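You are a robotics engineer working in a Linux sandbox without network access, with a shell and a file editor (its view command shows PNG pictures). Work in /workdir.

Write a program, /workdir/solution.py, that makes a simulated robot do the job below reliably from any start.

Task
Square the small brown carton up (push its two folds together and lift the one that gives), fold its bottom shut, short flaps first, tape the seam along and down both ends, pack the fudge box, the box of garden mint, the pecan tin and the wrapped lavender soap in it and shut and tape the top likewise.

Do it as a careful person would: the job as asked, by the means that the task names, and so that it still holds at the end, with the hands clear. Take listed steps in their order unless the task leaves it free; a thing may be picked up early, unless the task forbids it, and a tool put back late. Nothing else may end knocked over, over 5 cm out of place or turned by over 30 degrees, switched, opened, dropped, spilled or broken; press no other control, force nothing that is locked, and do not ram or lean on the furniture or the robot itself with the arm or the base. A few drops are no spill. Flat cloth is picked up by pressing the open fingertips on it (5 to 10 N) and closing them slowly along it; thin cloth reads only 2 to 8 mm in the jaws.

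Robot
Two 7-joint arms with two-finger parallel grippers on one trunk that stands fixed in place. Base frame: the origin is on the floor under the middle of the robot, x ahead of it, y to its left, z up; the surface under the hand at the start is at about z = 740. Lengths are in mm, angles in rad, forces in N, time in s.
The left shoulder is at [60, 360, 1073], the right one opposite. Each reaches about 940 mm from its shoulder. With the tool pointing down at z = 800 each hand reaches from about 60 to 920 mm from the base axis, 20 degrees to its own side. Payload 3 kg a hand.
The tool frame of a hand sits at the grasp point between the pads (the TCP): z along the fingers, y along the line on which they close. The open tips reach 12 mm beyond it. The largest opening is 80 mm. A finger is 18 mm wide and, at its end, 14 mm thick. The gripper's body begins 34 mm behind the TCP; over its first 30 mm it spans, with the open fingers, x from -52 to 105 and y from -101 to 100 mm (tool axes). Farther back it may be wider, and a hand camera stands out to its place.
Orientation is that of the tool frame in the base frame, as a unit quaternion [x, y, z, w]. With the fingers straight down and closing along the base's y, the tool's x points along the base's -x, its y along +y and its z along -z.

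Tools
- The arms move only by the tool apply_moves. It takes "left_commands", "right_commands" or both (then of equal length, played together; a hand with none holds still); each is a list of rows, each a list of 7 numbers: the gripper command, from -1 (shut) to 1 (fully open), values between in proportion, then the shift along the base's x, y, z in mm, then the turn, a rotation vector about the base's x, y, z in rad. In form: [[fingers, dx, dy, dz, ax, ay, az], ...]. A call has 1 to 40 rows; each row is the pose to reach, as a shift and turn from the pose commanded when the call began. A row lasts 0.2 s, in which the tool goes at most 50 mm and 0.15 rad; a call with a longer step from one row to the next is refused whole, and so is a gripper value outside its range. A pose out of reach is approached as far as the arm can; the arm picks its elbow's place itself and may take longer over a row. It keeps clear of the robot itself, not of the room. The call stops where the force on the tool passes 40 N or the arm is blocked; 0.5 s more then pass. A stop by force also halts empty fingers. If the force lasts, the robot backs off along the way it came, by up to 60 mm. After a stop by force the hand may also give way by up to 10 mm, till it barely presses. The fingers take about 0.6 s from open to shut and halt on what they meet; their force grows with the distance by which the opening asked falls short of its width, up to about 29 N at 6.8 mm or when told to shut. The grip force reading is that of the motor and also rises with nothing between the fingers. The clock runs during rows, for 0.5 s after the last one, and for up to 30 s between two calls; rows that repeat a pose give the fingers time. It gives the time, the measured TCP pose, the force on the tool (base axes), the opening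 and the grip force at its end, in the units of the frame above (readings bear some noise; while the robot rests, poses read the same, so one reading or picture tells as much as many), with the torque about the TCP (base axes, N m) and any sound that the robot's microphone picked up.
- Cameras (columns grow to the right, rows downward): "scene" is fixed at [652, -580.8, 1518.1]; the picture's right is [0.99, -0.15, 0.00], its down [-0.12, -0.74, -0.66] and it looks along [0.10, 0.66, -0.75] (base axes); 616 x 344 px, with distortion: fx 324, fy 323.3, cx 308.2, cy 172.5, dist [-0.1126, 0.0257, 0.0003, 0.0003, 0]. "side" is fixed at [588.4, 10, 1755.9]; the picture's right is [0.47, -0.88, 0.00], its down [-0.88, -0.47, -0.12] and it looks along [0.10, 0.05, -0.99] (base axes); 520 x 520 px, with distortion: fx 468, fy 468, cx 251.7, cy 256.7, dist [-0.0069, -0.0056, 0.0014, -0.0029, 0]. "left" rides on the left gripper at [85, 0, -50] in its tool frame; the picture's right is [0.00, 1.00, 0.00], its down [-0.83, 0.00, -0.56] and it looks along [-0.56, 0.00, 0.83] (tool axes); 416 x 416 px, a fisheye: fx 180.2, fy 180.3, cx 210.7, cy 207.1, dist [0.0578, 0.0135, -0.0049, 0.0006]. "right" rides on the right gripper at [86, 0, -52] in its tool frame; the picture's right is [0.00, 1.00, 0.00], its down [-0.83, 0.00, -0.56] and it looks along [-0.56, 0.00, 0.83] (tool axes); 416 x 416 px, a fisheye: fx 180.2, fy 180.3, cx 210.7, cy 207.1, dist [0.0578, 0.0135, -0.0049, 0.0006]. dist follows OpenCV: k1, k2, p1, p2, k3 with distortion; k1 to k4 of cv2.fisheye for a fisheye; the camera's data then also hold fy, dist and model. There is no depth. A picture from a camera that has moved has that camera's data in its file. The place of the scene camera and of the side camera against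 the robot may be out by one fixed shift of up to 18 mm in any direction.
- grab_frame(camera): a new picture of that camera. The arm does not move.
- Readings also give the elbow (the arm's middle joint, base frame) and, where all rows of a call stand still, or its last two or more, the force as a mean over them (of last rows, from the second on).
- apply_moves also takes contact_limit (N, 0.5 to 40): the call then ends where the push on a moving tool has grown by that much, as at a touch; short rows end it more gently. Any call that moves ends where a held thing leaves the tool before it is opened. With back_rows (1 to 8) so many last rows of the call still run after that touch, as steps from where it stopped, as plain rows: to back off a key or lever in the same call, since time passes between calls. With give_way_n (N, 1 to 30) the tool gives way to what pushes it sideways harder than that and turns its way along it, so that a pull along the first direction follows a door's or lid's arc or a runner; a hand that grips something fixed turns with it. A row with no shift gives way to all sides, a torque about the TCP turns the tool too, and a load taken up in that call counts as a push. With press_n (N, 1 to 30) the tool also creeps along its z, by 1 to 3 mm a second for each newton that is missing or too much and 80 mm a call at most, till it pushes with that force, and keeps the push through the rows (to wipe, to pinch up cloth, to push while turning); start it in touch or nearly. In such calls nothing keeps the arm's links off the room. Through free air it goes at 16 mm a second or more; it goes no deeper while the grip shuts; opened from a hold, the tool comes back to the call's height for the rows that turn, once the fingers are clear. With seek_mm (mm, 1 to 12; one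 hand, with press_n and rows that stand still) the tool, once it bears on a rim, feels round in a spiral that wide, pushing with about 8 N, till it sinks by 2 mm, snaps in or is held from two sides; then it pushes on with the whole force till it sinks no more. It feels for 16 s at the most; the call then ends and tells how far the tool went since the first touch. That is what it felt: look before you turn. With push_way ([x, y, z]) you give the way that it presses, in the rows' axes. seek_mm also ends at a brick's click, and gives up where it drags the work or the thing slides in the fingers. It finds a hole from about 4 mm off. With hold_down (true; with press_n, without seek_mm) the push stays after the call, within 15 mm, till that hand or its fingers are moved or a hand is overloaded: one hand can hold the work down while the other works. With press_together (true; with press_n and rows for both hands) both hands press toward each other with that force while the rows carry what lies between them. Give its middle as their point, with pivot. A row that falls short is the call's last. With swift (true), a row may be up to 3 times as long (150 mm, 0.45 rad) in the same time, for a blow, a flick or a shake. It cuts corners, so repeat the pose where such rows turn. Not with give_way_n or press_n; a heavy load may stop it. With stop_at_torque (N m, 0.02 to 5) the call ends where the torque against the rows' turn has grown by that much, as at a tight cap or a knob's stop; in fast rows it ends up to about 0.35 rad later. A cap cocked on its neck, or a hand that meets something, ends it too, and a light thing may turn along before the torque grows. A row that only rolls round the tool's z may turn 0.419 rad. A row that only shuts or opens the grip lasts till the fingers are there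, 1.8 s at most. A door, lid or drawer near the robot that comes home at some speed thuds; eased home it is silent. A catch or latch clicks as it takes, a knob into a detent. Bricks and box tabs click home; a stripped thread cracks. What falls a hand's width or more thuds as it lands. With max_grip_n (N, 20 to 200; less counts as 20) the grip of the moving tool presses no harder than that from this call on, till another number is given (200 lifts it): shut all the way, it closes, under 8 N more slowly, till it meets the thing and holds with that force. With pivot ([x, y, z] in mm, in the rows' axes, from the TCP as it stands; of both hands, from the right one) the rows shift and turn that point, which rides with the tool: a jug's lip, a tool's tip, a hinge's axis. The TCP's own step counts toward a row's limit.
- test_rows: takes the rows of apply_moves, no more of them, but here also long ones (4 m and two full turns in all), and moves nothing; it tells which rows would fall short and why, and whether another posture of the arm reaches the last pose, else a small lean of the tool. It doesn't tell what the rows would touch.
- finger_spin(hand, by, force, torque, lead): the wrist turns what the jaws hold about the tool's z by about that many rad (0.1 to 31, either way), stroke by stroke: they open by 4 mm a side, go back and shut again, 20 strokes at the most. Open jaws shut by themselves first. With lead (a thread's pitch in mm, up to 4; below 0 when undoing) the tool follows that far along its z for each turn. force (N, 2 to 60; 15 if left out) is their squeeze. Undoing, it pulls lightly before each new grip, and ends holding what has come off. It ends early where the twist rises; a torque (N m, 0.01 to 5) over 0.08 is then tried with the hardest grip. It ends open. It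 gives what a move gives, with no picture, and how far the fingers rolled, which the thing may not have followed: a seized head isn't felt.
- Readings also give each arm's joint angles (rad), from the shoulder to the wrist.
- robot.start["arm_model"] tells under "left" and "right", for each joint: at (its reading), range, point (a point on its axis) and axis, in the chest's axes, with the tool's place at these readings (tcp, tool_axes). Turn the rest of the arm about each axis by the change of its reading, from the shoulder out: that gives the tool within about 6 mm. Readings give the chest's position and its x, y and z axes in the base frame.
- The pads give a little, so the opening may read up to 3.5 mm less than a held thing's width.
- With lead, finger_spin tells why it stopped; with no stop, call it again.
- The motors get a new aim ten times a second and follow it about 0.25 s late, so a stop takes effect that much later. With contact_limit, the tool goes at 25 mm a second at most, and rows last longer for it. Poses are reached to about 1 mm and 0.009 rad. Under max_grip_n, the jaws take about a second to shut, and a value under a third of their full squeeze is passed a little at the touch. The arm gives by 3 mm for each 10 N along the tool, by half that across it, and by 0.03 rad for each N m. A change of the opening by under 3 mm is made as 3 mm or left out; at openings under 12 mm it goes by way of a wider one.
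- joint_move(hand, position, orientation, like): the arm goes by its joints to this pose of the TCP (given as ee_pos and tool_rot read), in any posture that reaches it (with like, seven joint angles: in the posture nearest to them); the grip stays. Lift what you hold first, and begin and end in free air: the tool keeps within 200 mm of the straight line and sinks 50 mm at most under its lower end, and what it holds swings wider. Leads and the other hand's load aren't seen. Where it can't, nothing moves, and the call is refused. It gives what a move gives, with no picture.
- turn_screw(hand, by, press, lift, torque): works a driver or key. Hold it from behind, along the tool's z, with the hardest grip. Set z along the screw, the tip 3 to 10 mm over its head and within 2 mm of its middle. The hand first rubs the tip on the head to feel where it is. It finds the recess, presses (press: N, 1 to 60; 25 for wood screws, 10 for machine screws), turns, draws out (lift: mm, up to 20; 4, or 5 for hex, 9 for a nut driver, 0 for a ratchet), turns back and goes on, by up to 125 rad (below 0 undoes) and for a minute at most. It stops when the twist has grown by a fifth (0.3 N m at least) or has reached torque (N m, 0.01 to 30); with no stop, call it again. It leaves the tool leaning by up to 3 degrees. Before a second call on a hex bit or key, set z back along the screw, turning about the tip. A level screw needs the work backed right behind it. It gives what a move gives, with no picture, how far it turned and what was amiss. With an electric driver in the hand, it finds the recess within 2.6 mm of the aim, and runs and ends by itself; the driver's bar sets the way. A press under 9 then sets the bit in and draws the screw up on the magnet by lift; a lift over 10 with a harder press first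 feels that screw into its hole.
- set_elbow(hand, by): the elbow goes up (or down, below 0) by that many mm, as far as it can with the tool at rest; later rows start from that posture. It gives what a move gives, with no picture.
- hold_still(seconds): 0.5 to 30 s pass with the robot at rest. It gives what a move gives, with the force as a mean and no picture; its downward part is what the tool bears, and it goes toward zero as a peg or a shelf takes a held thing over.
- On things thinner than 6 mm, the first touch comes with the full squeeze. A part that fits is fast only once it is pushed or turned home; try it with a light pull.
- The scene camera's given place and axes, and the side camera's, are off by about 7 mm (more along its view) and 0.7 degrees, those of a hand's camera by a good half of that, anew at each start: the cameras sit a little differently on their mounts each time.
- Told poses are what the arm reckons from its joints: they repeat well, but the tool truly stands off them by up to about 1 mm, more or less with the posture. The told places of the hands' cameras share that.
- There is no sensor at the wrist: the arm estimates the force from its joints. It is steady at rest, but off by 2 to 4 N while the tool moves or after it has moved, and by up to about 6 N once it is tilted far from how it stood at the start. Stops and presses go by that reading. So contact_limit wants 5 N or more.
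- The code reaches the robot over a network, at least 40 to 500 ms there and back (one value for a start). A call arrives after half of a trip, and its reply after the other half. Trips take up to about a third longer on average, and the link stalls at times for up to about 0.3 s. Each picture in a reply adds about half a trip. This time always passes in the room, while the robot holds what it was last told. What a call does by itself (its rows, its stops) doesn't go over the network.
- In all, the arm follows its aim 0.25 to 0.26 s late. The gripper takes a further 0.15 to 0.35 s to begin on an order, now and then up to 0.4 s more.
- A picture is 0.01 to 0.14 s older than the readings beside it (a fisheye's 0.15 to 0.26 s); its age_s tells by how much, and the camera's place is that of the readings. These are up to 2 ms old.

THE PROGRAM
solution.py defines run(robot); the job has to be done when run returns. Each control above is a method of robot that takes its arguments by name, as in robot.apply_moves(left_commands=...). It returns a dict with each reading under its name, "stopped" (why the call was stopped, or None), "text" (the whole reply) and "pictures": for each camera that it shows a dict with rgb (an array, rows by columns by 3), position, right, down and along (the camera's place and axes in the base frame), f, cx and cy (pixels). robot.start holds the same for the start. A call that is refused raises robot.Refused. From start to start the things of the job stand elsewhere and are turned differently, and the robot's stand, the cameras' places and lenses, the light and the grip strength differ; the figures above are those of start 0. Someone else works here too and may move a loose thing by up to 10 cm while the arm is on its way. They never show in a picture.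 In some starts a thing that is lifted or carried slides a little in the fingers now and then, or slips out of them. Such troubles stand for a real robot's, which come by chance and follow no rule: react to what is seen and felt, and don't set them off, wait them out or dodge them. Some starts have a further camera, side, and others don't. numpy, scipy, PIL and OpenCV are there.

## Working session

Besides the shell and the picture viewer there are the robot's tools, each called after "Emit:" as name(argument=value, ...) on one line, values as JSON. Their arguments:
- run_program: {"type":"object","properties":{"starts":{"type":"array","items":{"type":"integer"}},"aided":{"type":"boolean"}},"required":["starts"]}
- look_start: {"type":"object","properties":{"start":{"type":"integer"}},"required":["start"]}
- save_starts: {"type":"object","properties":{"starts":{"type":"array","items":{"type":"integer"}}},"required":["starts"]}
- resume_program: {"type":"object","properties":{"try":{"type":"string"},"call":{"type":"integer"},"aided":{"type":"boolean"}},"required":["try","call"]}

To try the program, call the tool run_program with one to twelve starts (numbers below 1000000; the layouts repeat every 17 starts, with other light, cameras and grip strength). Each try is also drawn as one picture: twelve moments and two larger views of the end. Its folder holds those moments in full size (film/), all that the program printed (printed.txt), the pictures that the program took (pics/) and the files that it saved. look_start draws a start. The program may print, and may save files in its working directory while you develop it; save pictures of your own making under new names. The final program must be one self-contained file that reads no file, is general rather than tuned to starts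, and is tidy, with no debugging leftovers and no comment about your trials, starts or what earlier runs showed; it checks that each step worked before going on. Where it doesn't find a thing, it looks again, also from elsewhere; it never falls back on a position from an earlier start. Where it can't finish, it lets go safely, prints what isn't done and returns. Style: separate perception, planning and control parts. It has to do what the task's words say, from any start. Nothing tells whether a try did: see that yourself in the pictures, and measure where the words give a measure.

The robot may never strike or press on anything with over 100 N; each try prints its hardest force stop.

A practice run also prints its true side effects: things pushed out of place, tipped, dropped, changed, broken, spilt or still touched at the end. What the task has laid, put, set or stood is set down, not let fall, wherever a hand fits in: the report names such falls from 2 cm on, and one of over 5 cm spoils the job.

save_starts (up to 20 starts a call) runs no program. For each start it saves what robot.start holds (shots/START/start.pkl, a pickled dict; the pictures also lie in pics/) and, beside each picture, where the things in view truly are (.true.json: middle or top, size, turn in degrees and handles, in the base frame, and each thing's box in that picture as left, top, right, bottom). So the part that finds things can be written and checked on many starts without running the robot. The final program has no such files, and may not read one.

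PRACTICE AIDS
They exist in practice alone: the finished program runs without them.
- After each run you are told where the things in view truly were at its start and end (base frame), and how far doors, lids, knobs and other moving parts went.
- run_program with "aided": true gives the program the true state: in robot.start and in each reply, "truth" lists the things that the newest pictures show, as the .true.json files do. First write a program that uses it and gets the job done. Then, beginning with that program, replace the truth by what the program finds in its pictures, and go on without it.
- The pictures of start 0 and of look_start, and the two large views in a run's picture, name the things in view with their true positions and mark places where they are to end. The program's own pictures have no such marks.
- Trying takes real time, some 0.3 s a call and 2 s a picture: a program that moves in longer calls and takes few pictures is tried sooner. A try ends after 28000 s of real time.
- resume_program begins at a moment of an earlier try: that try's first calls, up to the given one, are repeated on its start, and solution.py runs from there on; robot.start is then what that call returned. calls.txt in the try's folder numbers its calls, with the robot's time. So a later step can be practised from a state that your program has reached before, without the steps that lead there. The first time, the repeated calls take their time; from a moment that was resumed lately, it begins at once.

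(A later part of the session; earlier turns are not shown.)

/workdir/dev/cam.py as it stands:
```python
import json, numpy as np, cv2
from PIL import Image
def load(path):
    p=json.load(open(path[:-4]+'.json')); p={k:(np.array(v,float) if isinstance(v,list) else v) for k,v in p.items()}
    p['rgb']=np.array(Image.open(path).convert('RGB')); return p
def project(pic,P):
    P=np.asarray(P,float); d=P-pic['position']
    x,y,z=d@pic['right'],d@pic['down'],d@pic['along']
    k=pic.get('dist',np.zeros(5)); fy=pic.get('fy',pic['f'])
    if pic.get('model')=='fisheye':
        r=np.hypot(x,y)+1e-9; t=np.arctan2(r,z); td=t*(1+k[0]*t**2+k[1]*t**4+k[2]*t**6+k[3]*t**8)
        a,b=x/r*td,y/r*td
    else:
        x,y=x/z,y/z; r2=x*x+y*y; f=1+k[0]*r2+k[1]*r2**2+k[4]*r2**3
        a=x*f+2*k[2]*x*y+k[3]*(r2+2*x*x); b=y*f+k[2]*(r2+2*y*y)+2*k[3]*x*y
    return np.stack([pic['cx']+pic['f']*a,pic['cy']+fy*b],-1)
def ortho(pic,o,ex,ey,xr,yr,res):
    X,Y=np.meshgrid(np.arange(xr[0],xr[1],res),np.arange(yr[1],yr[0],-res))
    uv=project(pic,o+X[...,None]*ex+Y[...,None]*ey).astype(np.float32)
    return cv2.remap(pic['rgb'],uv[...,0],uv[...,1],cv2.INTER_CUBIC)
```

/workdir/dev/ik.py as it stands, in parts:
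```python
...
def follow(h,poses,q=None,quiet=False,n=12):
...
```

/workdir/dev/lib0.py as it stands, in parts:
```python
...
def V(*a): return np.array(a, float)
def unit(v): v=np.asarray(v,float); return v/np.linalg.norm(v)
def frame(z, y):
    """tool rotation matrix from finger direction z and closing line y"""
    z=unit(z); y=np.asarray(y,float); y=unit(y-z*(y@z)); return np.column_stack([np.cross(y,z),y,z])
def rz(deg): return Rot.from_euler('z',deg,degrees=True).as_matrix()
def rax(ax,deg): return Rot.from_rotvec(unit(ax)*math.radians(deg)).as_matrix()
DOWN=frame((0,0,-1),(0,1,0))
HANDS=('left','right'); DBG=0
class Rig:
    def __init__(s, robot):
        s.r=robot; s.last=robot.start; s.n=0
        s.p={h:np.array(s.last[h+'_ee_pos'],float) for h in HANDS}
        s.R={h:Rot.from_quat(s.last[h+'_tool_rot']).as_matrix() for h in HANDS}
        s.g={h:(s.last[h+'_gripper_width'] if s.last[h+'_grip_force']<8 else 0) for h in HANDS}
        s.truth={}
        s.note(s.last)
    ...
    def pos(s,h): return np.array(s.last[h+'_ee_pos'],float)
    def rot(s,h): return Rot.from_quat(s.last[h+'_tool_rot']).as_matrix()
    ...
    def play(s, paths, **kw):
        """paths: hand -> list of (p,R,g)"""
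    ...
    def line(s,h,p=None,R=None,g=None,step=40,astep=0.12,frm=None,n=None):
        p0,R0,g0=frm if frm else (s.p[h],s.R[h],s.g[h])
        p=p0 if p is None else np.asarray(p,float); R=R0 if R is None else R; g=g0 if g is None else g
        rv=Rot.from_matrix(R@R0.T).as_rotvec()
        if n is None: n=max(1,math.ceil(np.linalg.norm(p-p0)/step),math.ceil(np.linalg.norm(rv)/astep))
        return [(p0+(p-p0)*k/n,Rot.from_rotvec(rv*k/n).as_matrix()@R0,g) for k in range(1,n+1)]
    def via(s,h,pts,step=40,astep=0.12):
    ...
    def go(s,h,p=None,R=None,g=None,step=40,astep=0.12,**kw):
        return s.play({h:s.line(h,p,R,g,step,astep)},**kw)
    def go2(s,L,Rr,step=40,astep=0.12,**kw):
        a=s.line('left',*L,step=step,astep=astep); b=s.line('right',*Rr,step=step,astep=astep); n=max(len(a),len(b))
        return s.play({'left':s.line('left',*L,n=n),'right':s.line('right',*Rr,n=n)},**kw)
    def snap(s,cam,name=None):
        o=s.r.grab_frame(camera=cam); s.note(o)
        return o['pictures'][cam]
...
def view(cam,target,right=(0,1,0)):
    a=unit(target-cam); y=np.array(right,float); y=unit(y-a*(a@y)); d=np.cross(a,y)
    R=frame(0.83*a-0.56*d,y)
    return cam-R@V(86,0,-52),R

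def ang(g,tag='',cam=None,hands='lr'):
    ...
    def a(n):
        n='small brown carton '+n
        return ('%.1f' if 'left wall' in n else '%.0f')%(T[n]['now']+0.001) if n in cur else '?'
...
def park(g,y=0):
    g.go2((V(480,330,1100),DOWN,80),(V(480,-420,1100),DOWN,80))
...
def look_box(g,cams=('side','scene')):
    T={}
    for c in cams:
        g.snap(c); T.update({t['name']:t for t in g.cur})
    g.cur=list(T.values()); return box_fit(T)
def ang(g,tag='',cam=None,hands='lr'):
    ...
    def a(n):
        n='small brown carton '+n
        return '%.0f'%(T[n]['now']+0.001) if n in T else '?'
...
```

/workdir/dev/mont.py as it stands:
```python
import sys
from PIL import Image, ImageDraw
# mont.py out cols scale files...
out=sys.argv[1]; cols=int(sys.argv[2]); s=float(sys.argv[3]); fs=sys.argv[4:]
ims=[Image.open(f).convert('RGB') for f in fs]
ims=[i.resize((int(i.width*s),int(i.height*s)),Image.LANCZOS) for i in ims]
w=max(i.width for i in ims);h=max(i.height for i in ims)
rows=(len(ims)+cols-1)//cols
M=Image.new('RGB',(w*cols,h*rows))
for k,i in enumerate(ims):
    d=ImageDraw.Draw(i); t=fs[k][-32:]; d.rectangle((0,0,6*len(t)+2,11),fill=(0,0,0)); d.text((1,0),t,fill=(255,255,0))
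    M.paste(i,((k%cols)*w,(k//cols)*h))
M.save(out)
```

Emit:
resume_program(try="019_start8", call=25, aided=true)

```text
start 8: the program ran to its end; ended at 86 s after 24 calls; force stops 0; side effects: none; picture: runs/031_start8/film.png
truly, at the start (base frame, mm): small brown carton middle [624.0, -102.0, 742.0], turned -88.0 degrees; fudge box middle [643.0, 136.0, 760.0], turned 53.0 degrees; small brown carton inside top [579.0, -103.0, 818.0], turned -88.0 degrees; box of garden mint middle [564.0, 197.0, 764.0], turned 53.0 degrees; pecan tin middle [702.0, 213.0, 763.0], turned 53.0 degrees; wrapped lavender soap middle [626.0, 271.0, 757.0], turned 53.0 degrees; small brown carton front bottom flap middle [535.0, -104.0, 742.0], turned to 0.0 degrees (shut 90.0, open 0.0); small brown carton left bottom flap middle [538.0, -74.0, 748.0], turned to 0.0 degrees (shut 90.0, open 0.0); small brown carton back bottom flap middle [539.0, -254.0, 751.0], turned to 0.0 degrees (shut 90.0, open 0.0); wooden gift tray middle [631.0, 202.0, 745.0], turned 53.0 degrees; small brown carton left wall middle [623.0, -71.0, 748.0], turned to 2.0 degrees (shut 90.0, open 0.0); small brown carton back wall middle [628.0, -251.0, 751.0], turned to 178.0 degrees (shut 90.0, open 0.0); small brown carton right bottom flap middle [543.0, -284.0, 744.0], turned to -0.0 degrees (shut 90.0, open 0.0); small brown carton right wall middle [628.0, -282.0, 744.0], turned to 2.0 degrees (shut 90.0, open 0.0); small brown carton left top flap middle [708.0, -69.0, 748.0], turned to 0.0 degrees (shut 90.0, open 0.0); small brown carton front top flap middle [712.0, -99.0, 742.0], turned to 0.0 degrees (shut 90.0, open 0.0)
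truly, at the end (base frame, mm): small brown carton middle [579.0, -237.0, 866.0], turned -88.0 degrees; fudge box middle [643.0, 136.0, 760.0], turned 53.0 degrees; small brown carton inside top [656.0, -235.0, 911.0], turned -88.0 degrees; box of garden mint middle [564.0, 197.0, 764.0], turned 53.0 degrees; pecan tin middle [702.0, 213.0, 763.0], turned 53.0 degrees; wrapped lavender soap middle [626.0, 271.0, 757.0], turned 53.0 degrees; small brown carton right bottom flap middle [658.0, -350.0, 951.0], turned to -0.0 degrees (shut 90.0, open 0.0); small brown carton front bottom flap middle [579.0, -237.0, 955.0], turned to 0.1 degrees (shut 90.0, open 0.0); lid middle [650.0, 560.0, 1010.0], turned 90.0 degrees; small brown carton right wall middle [659.0, -350.0, 866.0], turned to 83.7 degrees (shut 90.0, open 0.0); small brown carton back bottom flap middle [732.0, -249.0, 955.0], turned to 0.9 degrees (shut 90.0, open 0.0); water bottle middle [650.0, 560.0, 906.0], turned 90.0 degrees; small brown carton left bottom flap middle [653.0, -137.0, 951.0], turned to 0.0 degrees (shut 90.0, open 0.0); small brown carton right top flap middle [658.0, -350.0, 782.0], turned to -0.0 degrees (shut 90.0, open 0.0); small brown carton front top flap middle [580.0, -237.0, 778.0], turned to 1.2 degrees (shut 90.0, open 0.0); small brown carton back wall middle [732.0, -249.0, 866.0], turned to 96.3 degrees (shut 90.0, open 0.0)
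truly, parts that move: small brown carton front bottom flap turns from 90 (shut) to 0 (open) degrees: 0 at the start, 0 to 0.1 on the way, 0.1 at the end; small brown carton left bottom flap turns from 90 (shut) to 0 (open) degrees: 0 at the start, 0 to 0 on the way, 0 at the end; small brown carton back bottom flap turns from 90 (shut) to 0 (open) degrees: 0 at the start, -1.3 to 0.9 on the way, 0.9 at the end; small brown carton left wall turns from 90 (shut) to 0 (open) degrees: 2 at the start, 2 to 85.2 on the way, 83.5 at the end; small brown carton back wall turns from 90 (shut) to 0 (open) degrees: 178 at the start, 94.8 to 178 on the way, 96.3 at the end; small brown carton right bottom flap turns from 90 (shut) to 0 (open) degrees: -0 at the start, -0 to -0 on the way, -0 at the end; small brown carton right wall turns from 90 (shut) to 0 (open) degrees: 2 at the start, 2 to 85.2 on the way, 83.7 at the end; small brown carton left top flap turns from 90 (shut) to 0 (open) degrees: 0 at the start, 0 to 0 on the way, 0 at the end
[pinch] W85.2 B 0,0,0,-0 T 0,0,0,0 c[632,-246,818] u-88/-0 v0 |l [531,-249,895] F[2,0,0]
[tip15] W85.1 B 0,0,0,-0 T 0,0,?,0 c[588,-247,848] u-89/0 v-15 |l [512,-250,949] F[1,1,-1]
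[tip30] W85.1 B 0,0,0,-0 T 0,0,?,0 c[554,-248,871] u-88/0 v-30 |l [505,-250,988] F[1,0,-2]
[tip45] W85.1 B 0,0,0,-1 T 0,0,?,0 c[527,-248,884] u-88/0 v-44 |l [508,-249,1010] F[1,1,-1]
[tip60] W84.6 B 0,0,0,-1 T 0,0,?,0 c[564,-246,887] u-88/-0 v-59 |l [579,-247,1014] F[1,1,0]
   SHORT left [-11.6  -0.3   4.1]
[tip75] W84.6 B 0,0,0,0 T 0,0,?,0 c[595,-246,883] u-88/0 v-72 |l [637,-245,1003] F[1,2,1]
   SHORT left [-75.6  -2.6  36.6]
[tip90] W84.5 B 0,0,0,0 T 0,0,?,0 c[595,-246,883] u-88/0 v-72 |l [637,-246,1003] F[1,2,1]
   SHORT left [ -1.6   2.3 -61. ]
[free] W83.7 B 0,0,0,1 T ?,0,1,? c[656,-243,866] u-88/0 v-90
```

```bash
cd /workdir; tail -8 runs/031_start8/calls.txt; cat >> dev/lib0.py <<'EOF'
def hinge(c,u,v,name,up=True):
    """hinge middle, inward direction of an upper flap of the standing box (u,v level; 'u+','u-','v+','v-')"""
    s=1 if name[1]=='+' else -1
    if name[0]=='u': return c+s*106.75*u+47*Z,-s*u
    return c+s*76.75*v+50.5*Z,-s*v
def flap_dirs(i,deg):
    t=math.radians(deg); return Z*math.cos(t)+i*math.sin(t), -i*math.cos(t)+Z*math.sin(t)   # along, outer normal
def touch(point,n,R,w=0):
    """TCP that puts the fingertips' nearest corner on the plane through point with normal n"""
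    m=R.T@n; s=-np.clip(m*8,-1,1)*V(9,14+w/2,0)+V(0,0,12)
    return point-R@s
def stand_axes(Q):
    u=unit(Q[:,0]*V(1,1,0)); return u,np.cross(Z,u)
EOF
cat > dev/e9.py <<'EOF'
def run(robot):
    g=Rig(robot); c,Q,th=look_box(g); u,v=stand_axes(Q)
    N='small brown carton '
    T={t['name']:t for t in g.cur}
    H=V(*T[N+'left bottom flap']['pivot']); e=unit(V(*T[N+'left bottom flap']['axis'])); i=np.cross(e,Z); i*=np.sign(i@u)
    RL=frame(-Z,-i); g.go('left',H+Z*130,RL,40); g.go('left',H+Z*55,step=20); g.go('left',g=0); ang(g,'pinchL','side')
    H=V(*T[N+'right bottom flap']['pivot']); i=-i
    def at(deg,w=0):
        d,n=flap_dirs(i,deg); return H+d*55,frame(-d,-n),w
    g.go('right',H+Z*130,at(0)[1],40); g.go('right',*at(0,40),step=20); g.go('right',g=0); ang(g,'pinchR','side')
    for top in (-15,-40,-70,-100):
        g.play({'right':[at(a) for a in np.linspace(0 if top==-15 else rest,top,12)]}); ang(g,top,hands='r'); print(g.last['right_torque'])
        g.go('right',g=80); 
        rest=top*0.7; g.go('right',*at(rest,80)); ang(g,'open',hands='')
        d,n=flap_dirs(i,rest); g.go('right',g.p['right']+d*50); ang(g,'free','side',hands='')
        rest=[t for t in g.cur if t['name']==N+'right bottom flap'][0]['now']
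        d,n=flap_dirs(i,rest); g.go('right',H+d*105,at(rest)[1],40); g.go('right',*at(rest,40)); g.go('right',g=0)
    g.snap('scene'); g.snap('left')
EOF
cat dev/lib0.py dev/e9.py > solution.py
```

```text
42 77.7 s apply_moves
43 77.8 s grab_frame
44 77.9 s grab_frame
45 79.2 s apply_moves
46 80.5 s apply_moves
47 85.4 s apply_moves
48 85.5 s grab_frame
49 85.7 s grab_frame
```

```bash
cd /workdir; sed -i "s/RL=frame(-Z,-i); /RL=frame(-Z,-i); H=H-V(45,0,0); /; s/\['pivot'\]); i=-i/['pivot'])+V(45,0,0); i=-i/" dev/e9.py; cat dev/lib0.py dev/e9.py > solution.py
```

```text
(no output)
```

Emit:
resume_program(try="031_start8", call=47, aided=true)

```text
start 8: the program ran to its end; ended at 143 s after 44 calls; force stops 0; side effects: cp carton left bottom is still touched; cp carton right bottom is still touched; picture: runs/032_start8/film.png
truly, at the start (base frame, mm): small brown carton middle [624.0, -102.0, 742.0], turned -88.0 degrees; fudge box middle [643.0, 136.0, 760.0], turned 53.0 degrees; small brown carton inside top [579.0, -103.0, 818.0], turned -88.0 degrees; box of garden mint middle [564.0, 197.0, 764.0], turned 53.0 degrees; pecan tin middle [702.0, 213.0, 763.0], turned 53.0 degrees; wrapped lavender soap middle [626.0, 271.0, 757.0], turned 53.0 degrees; small brown carton front bottom flap middle [535.0, -104.0, 742.0], turned to 0.0 degrees (shut 90.0, open 0.0); small brown carton left bottom flap middle [538.0, -74.0, 748.0], turned to 0.0 degrees (shut 90.0, open 0.0); small brown carton back bottom flap middle [539.0, -254.0, 751.0], turned to 0.0 degrees (shut 90.0, open 0.0); wooden gift tray middle [631.0, 202.0, 745.0], turned 53.0 degrees; small brown carton left wall middle [623.0, -71.0, 748.0], turned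 to 2.0 degrees (shut 90.0, open 0.0); small brown carton back wall middle [628.0, -251.0, 751.0], turned to 178.0 degrees (shut 90.0, open 0.0); small brown carton right bottom flap middle [543.0, -284.0, 744.0], turned to -0.0 degrees (shut 90.0, open 0.0); small brown carton right wall middle [628.0, -282.0, 744.0], turned to 2.0 degrees (shut 90.0, open 0.0); small brown carton left top flap middle [708.0, -69.0, 748.0], turned to 0.0 degrees (shut 90.0, open 0.0); small brown carton front top flap middle [712.0, -99.0, 742.0], turned to 0.0 degrees (shut 90.0, open 0.0)
truly, at the end (base frame, mm): small brown carton middle [583.0, -240.0, 868.0], turned -86.0 degrees; fudge box middle [643.0, 136.0, 760.0], turned 53.0 degrees; small brown carton inside top [659.0, -235.0, 912.0], turned -86.0 degrees; box of garden mint middle [564.0, 197.0, 764.0], turned 53.0 degrees; pecan tin middle [702.0, 213.0, 763.0], turned 53.0 degrees; wrapped lavender soap middle [626.0, 271.0, 757.0], turned 53.0 degrees; small brown carton right bottom flap middle [664.0, -381.0, 941.0], turned to -50.5 degrees (shut 90.0, open 0.0); small brown carton left bottom flap middle [653.0, -139.0, 951.0], turned to 1.5 degrees (shut 90.0, open 0.0); small brown carton right wall middle [666.0, -352.0, 869.0], turned to 82.0 degrees (shut 90.0, open 0.0); small brown carton front bottom flap middle [583.0, -239.0, 957.0], turned to 0.1 degrees (shut 90.0, open 0.0); small brown carton left wall middle [653.0, -139.0, 866.0], turned to 82.0 degrees (shut 90.0, open 0.0); small brown carton back bottom flap middle [735.0, -250.0, 957.0], turned to 0.9 degrees (shut 90.0, open 0.0); small brown carton back wall middle [736.0, -251.0, 868.0], turned to 98.0 degrees (shut 90.0, open 0.0);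 small brown carton right top flap middle [666.0, -354.0, 784.0], turned to -0.0 degrees (shut 90.0, open 0.0); small brown carton left top flap middle [653.0, -140.0, 782.0], turned to 0.0 degrees (shut 90.0, open 0.0); blue tape gun middle [665.0, -484.0, 769.0], turned -3.0 degrees
truly, parts that move: small brown carton front bottom flap turns from 90 (shut) to 0 (open) degrees: 0 at the start, 0 to 0.1 on the way, 0.1 at the end; small brown carton left bottom flap turns from 90 (shut) to 0 (open) degrees: 0 at the start, 0 to 1.5 on the way, 1.5 at the end; small brown carton back bottom flap turns from 90 (shut) to 0 (open) degrees: 0 at the start, -1.3 to 0.9 on the way, 0.9 at the end; small brown carton left wall turns from 90 (shut) to 0 (open) degrees: 2 at the start, 2 to 85.2 on the way, 82 at the end; small brown carton back wall turns from 90 (shut) to 0 (open) degrees: 178 at the start, 94.8 to 178 on the way, 98 at the end; small brown carton right bottom flap turns from 90 (shut) to 0 (open) degrees: -0 at the start, -98 to 1.2 on the way, -50.5 at the end; small brown carton right wall turns from 90 (shut) to 0 (open) degrees: 2 at the start, 2 to 85.2 on the way, 82 at the end; small brown carton left top flap turns from 90 (shut) to 0 (open) degrees: 0 at the start, 0 to 0 on the way, 0 at the end
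[pinchL] W83.4 B 0,0,0,1 T 0,?,1,1 c[656,-246,866] u-88/-0 v-90 |l [608,-136,968] F[0,2,1] |r [480,-420,1100] F[0,0,0]
[pinchR] W83.6 B 1,1,0,1 T 0,0,1,? c[657,-243,866] u-88/-0 v-90 |l [608,-134,968] F[-1,5,2] |r [703,-352,968] F[0,-3,0]
[-15] W83.5 B 1,-12,0,1 T 0,0,1,? c[657,-243,867] u-88/-0 v-90 |r [703,-365,967] F[1,-2,1]
[-0.21, 0.44, 0.14]
[open] W82.9 B 0,-1,0,1 T 0,0,1,? c[657,-247,866] u-88/-0 v-90
[free] W82.8 B 0,-1,0,1 T 0,0,1,? c[656,-247,866] u-87/-0 v-90
[-40] W83.5 B 1,-38,0,1 T 0,0,?,? c[657,-244,867] u-88/-0 v-90 |r [701,-387,956] F[1,-5,3]
[-0.23, 0.18, 0.23]
[open] W82.6 B 0,-16,0,1 T 0,0,1,? c[657,-247,866] u-87/-0 v-90
[free] W82.6 B 0,-16,0,1 T 0,0,1,? c[657,-247,867] u-87/-0 v-90
[-70] W83.5 B 2,-68,0,1 T 0,0,?,? c[658,-243,867] u-87/0 v-90 |r [700,-403,933] F[3,-6,1]
[-0.24, 0.5, 0.15]
[open] W82.2 B 0,-33,0,1 T 0,0,?,? c[658,-247,867] u-87/-0 v-90
[free] W82.1 B 0,-33,0,1 T 0,0,1,? c[658,-247,867] u-87/-0 v-90
[-100] W82.3 B 1,-98,0,1 T 0,0,?,? c[659,-245,867] u-87/-0 v-90 |r [700,-406,906] F[2,-4,2]
[-0.38, 0.33, -0.17]
[open] W81.7 B 0,-50,0,1 T 0,0,?,? c[659,-247,866] u-86/-0 v-90
[free] W81.6 B 0,-50,0,1 T 0,0,?,? c[659,-247,866] u-86/-0 v-90
```

```bash
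cd /workdir; cat > dev/e9.py <<'EOF'
def run(robot):
    g=Rig(robot); c,Q,th=look_box(g); u,v=stand_axes(Q)
    N='small brown carton '
    T={t['name']:t for t in g.cur}
    H=V(*T[N+'left bottom flap']['pivot']); e=unit(V(*T[N+'left bottom flap']['axis'])); i=np.cross(e,Z); i*=np.sign(i@u)
    RL=frame(-Z,-i); H=H-V(45,0,0); g.go('left',H+Z*130,RL,40); g.go('left',H+Z*55,step=20); g.go('left',g=0)
    H=V(*T[N+'right bottom flap']['pivot'])+V(45,0,0); i=-i
    def at(deg,w=0):
        d,n=flap_dirs(i,deg); return H+d*55,frame(-d,-n),w
    g.go('right',H+Z*130,at(0)[1],40); g.go('right',*at(0,40),step=20); g.go('right',g=0); rest=0
    for top,wait in ((-40,0),(-40,15),(-95,0),(-95,20),(-125,0)):
        g.play({'right':[at(a) for a in np.linspace(rest,top,int((rest-top)/7)+2)]}); wait and robot.hold_still(seconds=wait); ang(g,top,hands='')
        rest=top+min(50,-top*.6); g.play({'right':[at(a,50) for a in np.linspace(top,rest,9)]})
        d,n=flap_dirs(i,rest); g.go('right',g.p['right']+d*50); ang(g,'free','side',hands=''); robot.hold_still(seconds=5); ang(g,'5s','side',hands='')
        rest=[t for t in g.cur if t['name']==N+'right bottom flap'][0]['now']
        d,n=flap_dirs(i,rest); g.go('right',H+d*105,at(rest)[1],40); g.go('right',*at(rest,40)); g.go('right',g=0)
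    g.go('right',g=50); g.go('right',g.p['right']+d*50); g.go('left',g=50); g.go('left',g.p['left']+Z*80); park(g)
    P=V(480,80,1200); g.go('left',P,DOWN,0)
    for R in (DOWN,rz(-90)@DOWN):
        g.go('left',P,R,0)
        g.go('right',*view(P+V(0,-230,40),P+V(0,0,40),(1,0,0))); g.snap('right')
EOF
cat dev/lib0.py dev/e9.py > solution.py
```

```text
(no output)
```

Emit:
resume_program(try="031_start8", call=47, aided=true)

```text
start 8: the program crashed; ended at 204 s after 48 calls; force stops 1, the hardest at 61 N; side effects: cp carton left bottom is still touched; cp carton right bottom is still touched; cp gun is still touched; picture: runs/033_start8/film.png
truly, at the start (base frame, mm): small brown carton middle [624.0, -102.0, 742.0], turned -88.0 degrees; fudge box middle [643.0, 136.0, 760.0], turned 53.0 degrees; small brown carton inside top [579.0, -103.0, 818.0], turned -88.0 degrees; box of garden mint middle [564.0, 197.0, 764.0], turned 53.0 degrees; pecan tin middle [702.0, 213.0, 763.0], turned 53.0 degrees; wrapped lavender soap middle [626.0, 271.0, 757.0], turned 53.0 degrees; small brown carton front bottom flap middle [535.0, -104.0, 742.0], turned to 0.0 degrees (shut 90.0, open 0.0); small brown carton left bottom flap middle [538.0, -74.0, 748.0], turned to 0.0 degrees (shut 90.0, open 0.0); small brown carton back bottom flap middle [539.0, -254.0, 751.0], turned to 0.0 degrees (shut 90.0, open 0.0); wooden gift tray middle [631.0, 202.0, 745.0], turned 53.0 degrees; small brown carton left wall middle [623.0, -71.0, 748.0], turned to 2.0 degrees (shut 90.0, open 0.0); small brown carton back wall middle [628.0, -251.0, 751.0], turned to 178.0 degrees (shut 90.0, open 0.0); small brown carton right bottom flap middle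 [543.0, -284.0, 744.0], turned to -0.0 degrees (shut 90.0, open 0.0); small brown carton right wall middle [628.0, -282.0, 744.0], turned to 2.0 degrees (shut 90.0, open 0.0); small brown carton left top flap middle [708.0, -69.0, 748.0], turned to 0.0 degrees (shut 90.0, open 0.0); small brown carton front top flap middle [712.0, -99.0, 742.0], turned to 0.0 degrees (shut 90.0, open 0.0)
truly, at the end (base frame, mm): small brown carton middle [584.0, -242.0, 871.0], turned -85.0 degrees; fudge box middle [643.0, 136.0, 760.0], turned 53.0 degrees; small brown carton inside top [661.0, -234.0, 916.0], turned -85.0 degrees; box of garden mint middle [564.0, 197.0, 764.0], turned 53.0 degrees; pecan tin middle [702.0, 213.0, 763.0], turned 53.0 degrees; wrapped lavender soap middle [626.0, 271.0, 757.0], turned 53.0 degrees; small brown carton right bottom flap middle [667.0, -389.0, 914.0], turned to -104.2 degrees (shut 90.0, open 0.0); small brown carton left bottom flap middle [652.0, -139.0, 953.0], turned to 2.0 degrees (shut 90.0, open 0.0); small brown carton right wall middle [670.0, -353.0, 875.0], turned to 81.5 degrees (shut 90.0, open 0.0); small brown carton front bottom flap middle [584.0, -239.0, 959.0], turned to 0.1 degrees (shut 90.0, open 0.0); small brown carton left wall middle [653.0, -140.0, 868.0], turned to 81.5 degrees (shut 90.0, open 0.0); small brown carton right top flap middle [670.0, -356.0, 790.0], turned to -0.0 degrees (shut 90.0, open 0.0); blue tape gun middle [667.0, -477.0, 769.0], turned -3.0 degrees; small brown carton back wall middle [738.0, -251.0, 872.0], turned to 98.5 degrees (shut 90.0, open 0.0); small brown carton back bottom flap middle [736.0, -248.0, 961.0], turned to 0.9 degrees (shut 90.0, open 0.0); small brown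 carton left top flap middle [653.0, -143.0, 783.0], turned to 0.0 degrees (shut 90.0, open 0.0)
truly, parts that move: small brown carton front bottom flap turns from 90 (shut) to 0 (open) degrees: 0 at the start, 0 to 0.1 on the way, 0.1 at the end; small brown carton left bottom flap turns from 90 (shut) to 0 (open) degrees: 0 at the start, 0 to 2.1 on the way, 2 at the end; small brown carton back bottom flap turns from 90 (shut) to 0 (open) degrees: 0 at the start, 0 to 0.9 on the way, 0.9 at the end; small brown carton left wall turns from 90 (shut) to 0 (open) degrees: 2 at the start, 2 to 84.2 on the way, 81.5 at the end; small brown carton back wall turns from 90 (shut) to 0 (open) degrees: 178 at the start, 95.8 to 178 on the way, 98.5 at the end; small brown carton right bottom flap turns from 90 (shut) to 0 (open) degrees: -0 at the start, -104.2 to 1.2 on the way, -104.2 at the end; small brown carton right wall turns from 90 (shut) to 0 (open) degrees: 2 at the start, 2 to 84.2 on the way, 81.5 at the end; small brown carton left top flap turns from 90 (shut) to 0 (open) degrees: 0 at the start, 0 to 0 on the way, 0 at the end
[-40] W84.0 B 1,-38,0,1 T 0,0,?,? c[657,-242,867] u-87/-0 v-90
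[free] W83.2 B 0,-16,0,1 T 0,0,1,? c[657,-245,866] u-87/-0 v-90
[5s] W83.2 B 0,-16,0,1 T 0,0,1,? c[657,-245,866] u-87/-0 v-90
[-40] W83.8 B 1,-38,0,1 T 0,0,?,? c[657,-243,867] u-87/0 v-90
[free] W82.8 B 0,-19,0,1 T 0,0,0,? c[658,-245,867] u-87/-0 v-90
[5s] W82.8 B 0,-19,0,1 T 0,0,0,? c[658,-245,866] u-87/-0 v-90
[-95] W83.4 B 1,-94,0,1 T 0,0,?,? c[658,-242,867] u-87/0 v-90
[free] W82.7 B 0,-47,0,1 T 0,0,0,? c[658,-245,866] u-87/0 v-90
[5s] W82.7 B 0,-47,0,1 T 0,0,0,? c[658,-245,866] u-87/0 v-90
[-95] W83.0 B 1,-95,0,1 T 0,0,?,? c[658,-243,866] u-87/-0 v-90
[free] W82.4 B 0,-56,0,1 T 0,0,0,? c[659,-244,866] u-86/0 v-90
[5s] W82.4 B 0,-56,0,1 T 0,0,0,? c[659,-244,866] u-86/0 v-90
   STOP stopped in row 10 (right hand): the force on the tool passed its limit at 61 N (the readings are fro
[-125] W82.0 B 2,-104,0,1 T 0,0,?,? c[661,-245,871] u-86/2 v-88
Traceback (most recent call last):
  File "solution.py", line 264, in run
    rest=top+min(50,-top*.6); g.play({'right':[at(a,50) for a in np.linspace(top,rest,9)]})
                              ~~~~~~^^^^^^^^^^^^^^^^^^^^^^^^^^^^^^^^^^^^^^^^^^^^^^^^^^^^^^^
  File "solution.py", line 39, in play
    o=s.r.apply_moves(**args,**kw); s.last=o; s.note(o)
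Refused: row 1 steps farther than a row can; nothing moved
```

```bash
cd /workdir; cat > dev/e9.py <<'EOF'
def run(robot):
    g=Rig(robot)
    P=V(520,40,1150); g.go('left',P,DOWN,0)
    g.go('right',V(520,-300,1150),DOWN)
    for R,name in ((DOWN,'a'),(rz(-90)@DOWN,'b'),(rz(-45)@DOWN,'c')):
        g.go('left',P,R,0)
        g.go('right',*view(P+V(0,-270,50),P+V(0,0,50),(1,0,0))); pic=g.snap('right')
        pickle.dump((pic,g.pos('left'),g.rot('left')),open('hand_%s.pkl'%name,'wb'))
EOF
cat dev/lib0.py dev/e9.py > solution.py
```

```text
(no output)
```

Emit:
run_program(starts=[8])

```text
start 8: the program ran to its end; ended at 17 s after 11 calls; force stops 0; side effects: none; picture: runs/034_start8/film.png
truly, at the start (base frame, mm): small brown carton middle [624.0, -102.0, 742.0], turned -88.0 degrees; fudge box middle [643.0, 136.0, 760.0], turned 53.0 degrees; small brown carton inside top [579.0, -103.0, 818.0], turned -88.0 degrees; box of garden mint middle [564.0, 197.0, 764.0], turned 53.0 degrees; pecan tin middle [702.0, 213.0, 763.0], turned 53.0 degrees; wrapped lavender soap middle [626.0, 271.0, 757.0], turned 53.0 degrees; small brown carton front bottom flap middle [535.0, -104.0, 742.0], turned to 0.0 degrees (shut 90.0, open 0.0); small brown carton left bottom flap middle [538.0, -74.0, 748.0], turned to 0.0 degrees (shut 90.0, open 0.0); small brown carton back bottom flap middle [539.0, -254.0, 751.0], turned to 0.0 degrees (shut 90.0, open 0.0); wooden gift tray middle [631.0, 202.0, 745.0], turned 53.0 degrees; small brown carton left wall middle [623.0, -71.0, 748.0], turned to 2.0 degrees (shut 90.0, open 0.0); small brown carton back wall middle [628.0, -251.0, 751.0], turned to 178.0 degrees (shut 90.0, open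 0.0); small brown carton right bottom flap middle [543.0, -284.0, 744.0], turned to -0.0 degrees (shut 90.0, open 0.0); small brown carton right wall middle [628.0, -282.0, 744.0], turned to 2.0 degrees (shut 90.0, open 0.0); small brown carton left top flap middle [708.0, -69.0, 748.0], turned to 0.0 degrees (shut 90.0, open 0.0); small brown carton front top flap middle [712.0, -99.0, 742.0], turned to 0.0 degrees (shut 90.0, open 0.0)
truly, at the end (base frame, mm): small brown carton middle [624.0, -102.0, 742.0], turned -88.0 degrees; fudge box middle [643.0, 136.0, 760.0], turned 53.0 degrees; small brown carton inside top [579.0, -103.0, 818.0], turned -88.0 degrees; box of garden mint middle [564.0, 197.0, 764.0], turned 53.0 degrees; pecan tin middle [702.0, 213.0, 763.0], turned 53.0 degrees; wrapped lavender soap middle [626.0, 271.0, 757.0], turned 53.0 degrees; small brown carton left bottom flap middle [538.0, -74.0, 748.0], turned to 0.0 degrees (shut 90.0, open 0.0); small brown carton front bottom flap middle [535.0, -104.0, 742.0], turned to 0.0 degrees (shut 90.0, open 0.0); small brown carton back bottom flap middle [539.0, -254.0, 751.0], turned to 0.0 degrees (shut 90.0, open 0.0); small brown carton left wall middle [623.0, -71.0, 748.0], turned to 2.0 degrees (shut 90.0, open 0.0); small brown carton back wall middle [628.0, -251.0, 751.0], turned to 178.0 degrees (shut 90.0, open 0.0); small brown carton right bottom flap middle [543.0, -284.0, 744.0], turned to -0.0 degrees (shut 90.0, open 0.0)
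truly, parts that move: small brown carton front bottom flap turns from 90 (shut) to 0 (open) degrees: 0 at the start, 0 to 0 on the way, 0 at the end; small brown carton left bottom flap turns from 90 (shut) to 0 (open) degrees: 0 at the start, 0 to 0 on the way, 0 at the end; small brown carton back bottom flap turns from 90 (shut) to 0 (open) degrees: 0 at the start, 0 to 0 on the way, 0 at the end; small brown carton left wall turns from 90 (shut) to 0 (open) degrees: 2 at the start, 2 to 2 on the way, 2 at the end; small brown carton back wall turns from 90 (shut) to 0 (open) degrees: 178 at the start, 178 to 178 on the way, 178 at the end; small brown carton right bottom flap turns from 90 (shut) to 0 (open) degrees: -0 at the start, -0 to -0 on the way, -0 at the end; small brown carton right wall turns from 90 (shut) to 0 (open) degrees: 2 at the start, 2 to 2 on the way, 2 at the end; small brown carton left top flap turns from 90 (shut) to 0 (open) degrees: 0 at the start, 0 to 0 on the way, 0 at the end
```

```bash
cd /workdir; cat > dev/t.py <<'EOF'
import pickle,sys,numpy as np,cv2
from cam import *
ims=[]
for n,ax in (('a',0),('b',1)):
    pic,p,R=pickle.load(open('/workdir/runs/034_start8/hand_%s.pkl'%n,'rb'))
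    pic={k:(np.array(v,float) if isinstance(v,list) else v) for k,v in pic.items()}
    im=ortho(pic,p,R[:,ax],-R[:,2],(-140,140),(-30,270),0.5).copy()
    for x in range(-120,140,20):
        cv2.line(im,((x+140)*2,0),((x+140)*2,600),(0,255,0) if x==0 else (0,120,255),1); cv2.putText(im,str(x),((x+140)*2+1,595),0,0.35,(255,255,0))
    for z in range(-20,270,20):
        cv2.line(im,(0,(270-z)*2),(560,(270-z)*2),(0,255,0) if z==0 else (0,120,255),1); cv2.putText(im,str(z),(0,(270-z)*2-1),0,0.35,(255,255,0))
    ims.append(cv2.addWeighted(im,0.45,ortho(pic,p,R[:,ax],-R[:,2],(-140,140),(-30,270),0.5),0.55,0))
cv2.imwrite('/workdir/v/a.png',np.hstack(ims)[...,::-1])
EOF
ls runs/034_start8; cd dev; python3 t.py
```

```text
calls.txt
film
film.png
hand_a.pkl
hand_b.pkl
hand_c.pkl
pics
printed.txt
solution.py
```

View /workdir/v/a.png

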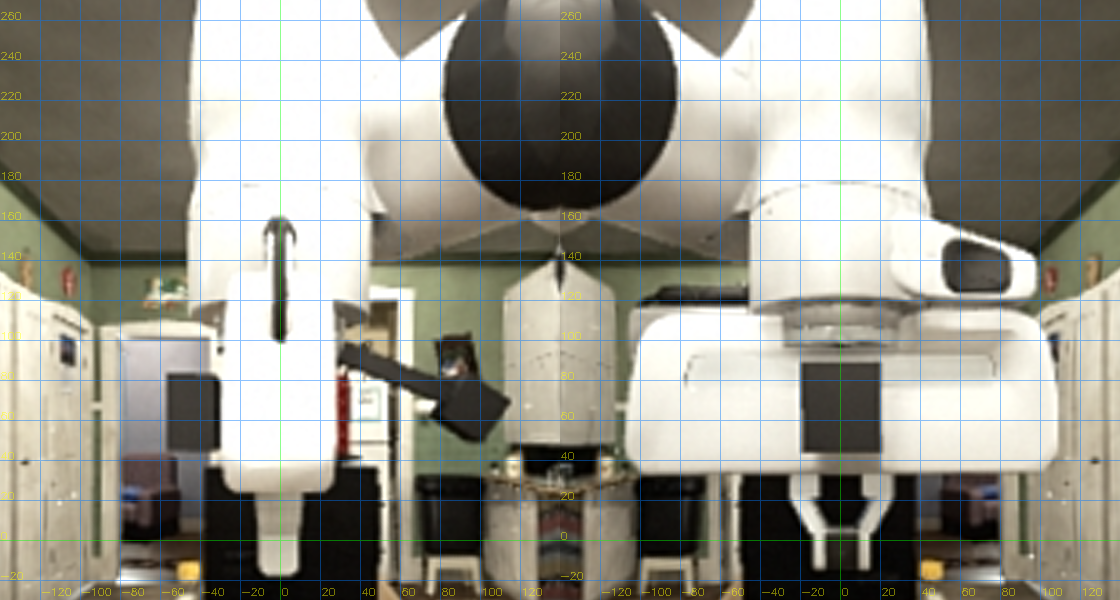

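```bash
cd /workdir; python3 - <<'EOF'
s=open('dev/lib0.py').read()
s=s.replace('''        rv=Rot.from_matrix(R@R0.T).as_rotvec()
        if n is None: n=max(1,math.ceil(np.linalg.norm(p-p0)/step),math.ceil(np.linalg.norm(rv)/astep))
        return [(p0+(p-p0)*k/n,Rot.from_rotvec(rv*k/n).as_matrix()@R0,g) for k in range(1,n+1)]''','''        a,b=angles(h,R0),angles(h,R); f=lambda t: from_angles(a+(b-a)*t)
        tot=max(turn(f(k/8),f((k+1)/8)) for k in range(8))*8
        if n is None: n=max(1,math.ceil(np.linalg.norm(p-p0)/step),math.ceil(tot/astep))
        return [(p0+(p-p0)*k/n,f(k/n),g) for k in range(1,n+1)]''')
s=s.replace('''HANDS=('left','right'); DBG=0''','''HANDS=('left','right'); DBG=0
def turn(A,B): return np.linalg.norm(Rot.from_matrix(B@A.T).as_rotvec())
def angles(h,R):
    """swing (x, y) from straight down and twist about the vertical, the twist within the wrist's range"""
    z=R[:,2]; ax=np.cross(V(0,0,-1),z); n=np.linalg.norm(ax); sw=ax/n*math.atan2(n,-z[2]) if n>1e-9 else ax
    T=Rot.from_rotvec(-sw).as_matrix()@R@DOWN.T; mid=math.radians(-78 if h=='left' else 62)
    return V(sw[0],sw[1],(math.atan2(T[1,0],T[0,0])-mid+math.pi)%(2*math.pi)-math.pi+mid)
def from_angles(a): return Rot.from_rotvec((a[0],a[1],0)).as_matrix()@rz(math.degrees(a[2]))@DOWN''')
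s=s.replace('''            o=s.r.apply_moves(**args,**kw)''','''            o=s.r.apply_moves(**args,**kw)''')
s+='''
def cam_down(d):
    """hand straight down with its camera toward d"""
    return frame(-Z,np.cross(-Z,d))
def lean(R,d,deg):
    """R with the wrist leaning toward d"""
    return rax(np.cross(Z,d),deg)@R
def short_pose(c,u,v,s,deg,hand,r=None,gap=0):
    """shut hand on the short flap at end s, folded by deg"""
    H,i=hinge(c,u,v,'u+' if s>0 else 'u-'); side=np.cross(Z,-i)*hand
    R=lean(cam_down(-i*math.cos(math.radians(50))+side*math.sin(math.radians(50))),-i,15)
    d,n=flap_dirs(i,deg); r=np.interp(deg,[0,50,90,135],[62,55,38,30]) if r is None else r
    return touch(H+d*r+n*(1.75+gap)-side*14,n,R),R,0
'''
open('dev/lib0.py','w').write(s)
EOF
cat > dev/e9.py <<'EOF'
def run(robot):
    g=Rig(robot); c,Q,th=look_box(g); u,v=stand_axes(Q)
    T={t['name']:t for t in g.cur}; H=V(*T['small brown carton back bottom flap']['pivot'])
    R=cam_down(u); g.go('right',H+Z*130,R,40); g.go('right',H+Z*55,step=20); g.go('right',g=0); ang(g,'pinch','side',hands='r')
    g.go('right',H+Z*75,step=10); ang(g,'lift20','side',hands='r')
    g.go('right',H+Z*57,step=10)
    c2=V(650,-115,c[2]); Y=rz(43); g.go('right',c2+Y@(H+Z*57-c),Y@R,step=15,astep=.06); ang(g,'moved','side',hands='r')
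    g.go('right',g.p['right']-Z*2); g.go('right',g=40); g.go('right',g.p['right']+Z*80); park(g)
    c,Q,th=look_box(g); u,v=stand_axes(Q); ang(g,'free',hands='')
    P=lambda deg,**k:(short_pose(c,u,v,-1,deg,-1,**k),short_pose(c,u,v,1,deg,-1,**k))
    up=lambda q,h:[(p+Z*h,R,w) for p,R,w in q]
    g.go2(*up(P(0,gap=15),70)); g.go2(*P(0,gap=15)); ang(g,'ready','side')
    for a0,a1 in ((0,30),(30,60),(60,90)):
        q=[P(a) for a in np.linspace(a0,a1,6)]; g.play({'left':[x[0] for x in q],'right':[x[1] for x in q]}); ang(g,a1)
    g.snap('scene'); q=[P(a,r=38) for a in np.linspace(90,35,8)]; g.play({'left':[x[0] for x in q],'right':[x[1] for x in q]}); g.go2(*up(q[-1],90)); ang(g,'rest','side',hands='')
EOF
cat dev/lib0.py dev/e9.py > solution.py
cat > dev/t.py <<'EOF'
from ik import *
u=rz(-45)@V(1,0,0); v=np.cross(Z,u); c=V(650,-115,866)
for hand in (-1,1):
  for h,s in (('left',-1),('right',1)):
    q=[short_pose(c,u,v,s,a,hand) for a in (0,90,135)]; print(hand,h,np.degrees(angles(h,q[0][1]))); follow(h,[(V(500,0,1050),from_angles(angles(h,q[0][1])/2))]+q)
EOF
cd dev; python3 t.py | cut -c1-110
```

```text
-1 left [-10.6 -10.6 -95. ]
left [ 500.    0. 1050.] err 0 0 q [0.36, 0.02, 0.33, 2.14, 0.01, 0.85, -0.15] margin 0.90 j4 elbow [ 130.  30
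left [548. -36. 982.] err 0 0 q [0.32, 0.25, 0.37, 2.09, -0.11, 0.56, -0.91] margin 0.95 j4 elbow [ 196.  284.
left [602. -84. 931.] err 0 0 q [0.39, 0.53, 0.32, 1.81, -0.23, 0.57, -0.84] margin 1.15 j6 elbow [ 260.  250.
left [591. -73. 909.] err 0 0 q [0.37, 0.53, 0.32, 1.88, -0.25, 0.51, -0.82] margin 1.08 j6 elbow [ 262.  253.
-1 right [10.6 10.6 85. ]
right [ 500.    0. 1050.] err 0 0 q [0.42, 0.09, 0.24, 2.01, 0.12, 1.06, -0.15] margin 1.03 j4 elbow [ 152. -2
right [ 752. -194.  982.] err 0 0 q [0.08, 0.7, 0.15, 1.25, 0.13, 1.34, -1.32] margin 1.02 j2 elbow [ 325. -32
right [ 698. -146.  931.] err 0 0 q [0.13, 0.6, 0.17, 1.56, 0.15, 1.12, -1.28] margin 1.12 j2 elbow [ 303. -31
right [ 709. -157.  909.] err 0 0 q [0.12, 0.66, 0.16, 1.53, 0.14, 1.1, -1.3] margin 1.07 j2 elbow [ 314. -316
1 left [-10.6 -10.6   5. ]
left [ 500.    0. 1050.] err 0 0 q [0.36, 0.02, 0.33, 2.14, 0.01, 0.85, 0.72] margin 0.90 j4 elbow [ 130.  306
left [571. -13. 982.] err 0 0 q [0.56, 0.25, 0.07, 2.07, 0.05, 0.57, 0.67] margin 0.97 j4 elbow [ 190.  272. 1
left [619. -67. 931.] err 0 0 q [0.86, 0.53, -0.23, 1.8, 0.26, 0.58, 0.56] margin 1.16 j6 elbow [ 223.  199. 1
left [608. -56. 909.] err 0 0 q [0.98, 0.54, -0.35, 1.86, 0.4, 0.54, 0.46] margin 1.11 j6 elbow [ 211.  185. 1
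1 right [ 10.6  10.6 185. ]
right [ 500.    0. 1050.] err 0 0 q [0.4, 0.09, 0.26, 2.01, 0.12, 1.06, -1.02] margin 1.03 j4 elbow [ 152. -29
right [ 729. -217.  982.] err 0 0 q [-0.49, 0.82, 0.93, 1.41, -0.4, 1.33, -2.81] margin 0.84 j7 elbow [ 324. -
right [ 681. -163.  931.] err 0 0 q [-0.61, 0.93, 1.12, 1.64, -0.62, 1.2, -2.6] margin 0.80 j2 elbow [ 327. -4
right [ 692. -174.  909.] err 0 0 q [-0.59, 0.96, 1.09, 1.6, -0.64, 1.19, -2.62] margin 0.76 j2 elbow [ 334. -
```

Emit:
resume_program(try="031_start8", call=47, aided=true)

```text
start 8: the program ran to its end; ended at 121 s after 27 calls; force stops 0; side effects: none; picture: runs/035_start8/film.png
truly, at the start (base frame, mm): small brown carton middle [624.0, -102.0, 742.0], turned -88.0 degrees; fudge box middle [643.0, 136.0, 760.0], turned 53.0 degrees; small brown carton inside top [579.0, -103.0, 818.0], turned -88.0 degrees; box of garden mint middle [564.0, 197.0, 764.0], turned 53.0 degrees; pecan tin middle [702.0, 213.0, 763.0], turned 53.0 degrees; wrapped lavender soap middle [626.0, 271.0, 757.0], turned 53.0 degrees; small brown carton front bottom flap middle [535.0, -104.0, 742.0], turned to 0.0 degrees (shut 90.0, open 0.0); small brown carton left bottom flap middle [538.0, -74.0, 748.0], turned to 0.0 degrees (shut 90.0, open 0.0); small brown carton back bottom flap middle [539.0, -254.0, 751.0], turned to 0.0 degrees (shut 90.0, open 0.0); wooden gift tray middle [631.0, 202.0, 745.0], turned 53.0 degrees; small brown carton left wall middle [623.0, -71.0, 748.0], turned to 2.0 degrees (shut 90.0, open 0.0); small brown carton back wall middle [628.0, -251.0, 751.0], turned to 178.0 degrees (shut 90.0, open 0.0); small brown carton right bottom flap middle [543.0,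 -284.0, 744.0], turned to -0.0 degrees (shut 90.0, open 0.0); small brown carton right wall middle [628.0, -282.0, 744.0], turned to 2.0 degrees (shut 90.0, open 0.0); small brown carton left top flap middle [708.0, -69.0, 748.0], turned to 0.0 degrees (shut 90.0, open 0.0); small brown carton front top flap middle [712.0, -99.0, 742.0], turned to 0.0 degrees (shut 90.0, open 0.0)
truly, at the end (base frame, mm): small brown carton middle [601.0, -175.0, 866.0], turned -45.0 degrees; fudge box middle [643.0, 136.0, 760.0], turned 53.0 degrees; small brown carton inside top [655.0, -121.0, 911.0], turned -45.0 degrees; box of garden mint middle [564.0, 197.0, 764.0], turned 53.0 degrees; pecan tin middle [702.0, 213.0, 763.0], turned 53.0 degrees; wrapped lavender soap middle [626.0, 271.0, 757.0], turned 53.0 degrees; small brown carton right bottom flap middle [712.0, -179.0, 942.0], turned to 41.8 degrees (shut 90.0, open 0.0); small brown carton left bottom flap middle [598.0, -63.0, 942.0], turned to 41.4 degrees (shut 90.0, open 0.0); small brown carton back bottom flap middle [710.0, -66.0, 955.0], turned to -1.4 degrees (shut 90.0, open 0.0); small brown carton front bottom flap middle [600.0, -176.0, 955.0], turned to -1.5 degrees (shut 90.0, open 0.0); small brown carton left wall middle [580.0, -45.0, 866.0], turned to 90.1 degrees (shut 90.0, open 0.0); small brown carton right wall middle [730.0, -197.0, 866.0], turned to 90.1 degrees (shut 90.0, open 0.0); small brown carton back wall middle [710.0, -67.0, 866.0], turned to 89.9 degrees (shut 90.0, open 0.0); small brown carton left top flap middle [580.0, -45.0, 782.0], turned to 0.0 degrees (shut 90.0, open 0.0); small brown carton right top flap middle [730.0, -197.0, 782.0], turned to -0.0 degrees (shut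 90.0, open 0.0); small brown carton back top flap middle [709.0, -67.0, 778.0], turned to 1.1 degrees (shut 90.0, open 0.0)
truly, parts that move: small brown carton front bottom flap turns from 90 (shut) to 0 (open) degrees: 0 at the start, -1.5 to 0.1 on the way, -1.5 at the end; small brown carton left bottom flap turns from 90 (shut) to 0 (open) degrees: 0 at the start, 0 to 82.6 on the way, 41.4 at the end; small brown carton back bottom flap turns from 90 (shut) to 0 (open) degrees: 0 at the start, -2.3 to 0.9 on the way, -1.4 at the end; small brown carton left wall turns from 90 (shut) to 0 (open) degrees: 2 at the start, 2 to 92.5 on the way, 90.1 at the end; small brown carton back wall turns from 90 (shut) to 0 (open) degrees: 178 at the start, 87.5 to 178 on the way, 89.9 at the end; small brown carton right bottom flap turns from 90 (shut) to 0 (open) degrees: -0 at the start, -0 to 82.9 on the way, 41.8 at the end; small brown carton right wall turns from 90 (shut) to 0 (open) degrees: 2 at the start, 2 to 92.5 on the way, 90.1 at the end; small brown carton left top flap turns from 90 (shut) to 0 (open) degrees: 0 at the start, 0 to 0 on the way, 0 at the end
[pinch] W83.9 B 0,0,0,0 T 0,0,?,1 c[656,-243,866] u-88/0 v-90 |r [733,-248,972] F[-1,1,1]
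[lift20] W83.9 B 0,0,0,-2 T 0,0,?,1 c[659,-242,883] u-88/0 v-87 |r [733,-248,992] F[2,0,-1]
[moved] W83.8 B 0,0,0,-1 T 0,0,?,1 c[651,-114,868] u-45/0 v-89 |r [710,-67,974] F[0,-1,-1]
[free] W83.4 B 0,0,0,? T ?,?,1,? c[650,-115,866] u-45/0 v-90
[ready] W83.4 B 0,0,0,-0 T 0,0,1,? c[650,-115,866] u-45/0 v-90 |l [537,-25,983] F[0,-1,2] |r [762,-205,983] F[0,-2,0]
[30] W85.6 B 28,28,0,-0 T 0,0,1,? c[650,-115,866] u-46/0 v-90 |l [568,-56,974] F[-3,3,7] |r [732,-173,975] F[3,-2,5]
[60] W86.0 B 55,56,-1,-2 T 0,0,?,2 c[650,-115,866] u-46/0 v-90 |l [581,-68,952] F[0,-1,8] |r [720,-161,951] F[0,-1,8]
[90] W92.5 B 83,83,-1,-1 T 0,0,?,1 c[654,-120,866] u-46/0 v-90 |l [601,-82,934] F[-3,4,7] |r [699,-148,934] F[4,-5,7]
[rest] W90.1 B 41,42,-1,-1 T 0,0,?,1 c[655,-121,866] u-45/-0 v-90
```

```bash
cd /workdir; tail -9 runs/035_start8/calls.txt; ls runs/035_start8/pics | grep png | tr '\n' ' '; python3 dev/mont.py v/a.png 2 1 $(ls runs/035_start8/pics/*scene.png | tail -1) $(ls runs/035_start8/pics/*side.png | tail -1)
```

```text
66 111.4 s apply_moves
67 111.5 s grab_frame
68 113.4 s apply_moves
69 115.2 s apply_moves
70 117.1 s apply_moves
71 117.2 s grab_frame
72 119.5 s apply_moves
73 120.8 s apply_moves
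74 121.0 s grab_frame
064_side.png 065_scene.png 070_side.png 072_side.png 076_side.png 082_side.png 083_scene.png 086_side.png 091_scene.png 094_side.png 
```

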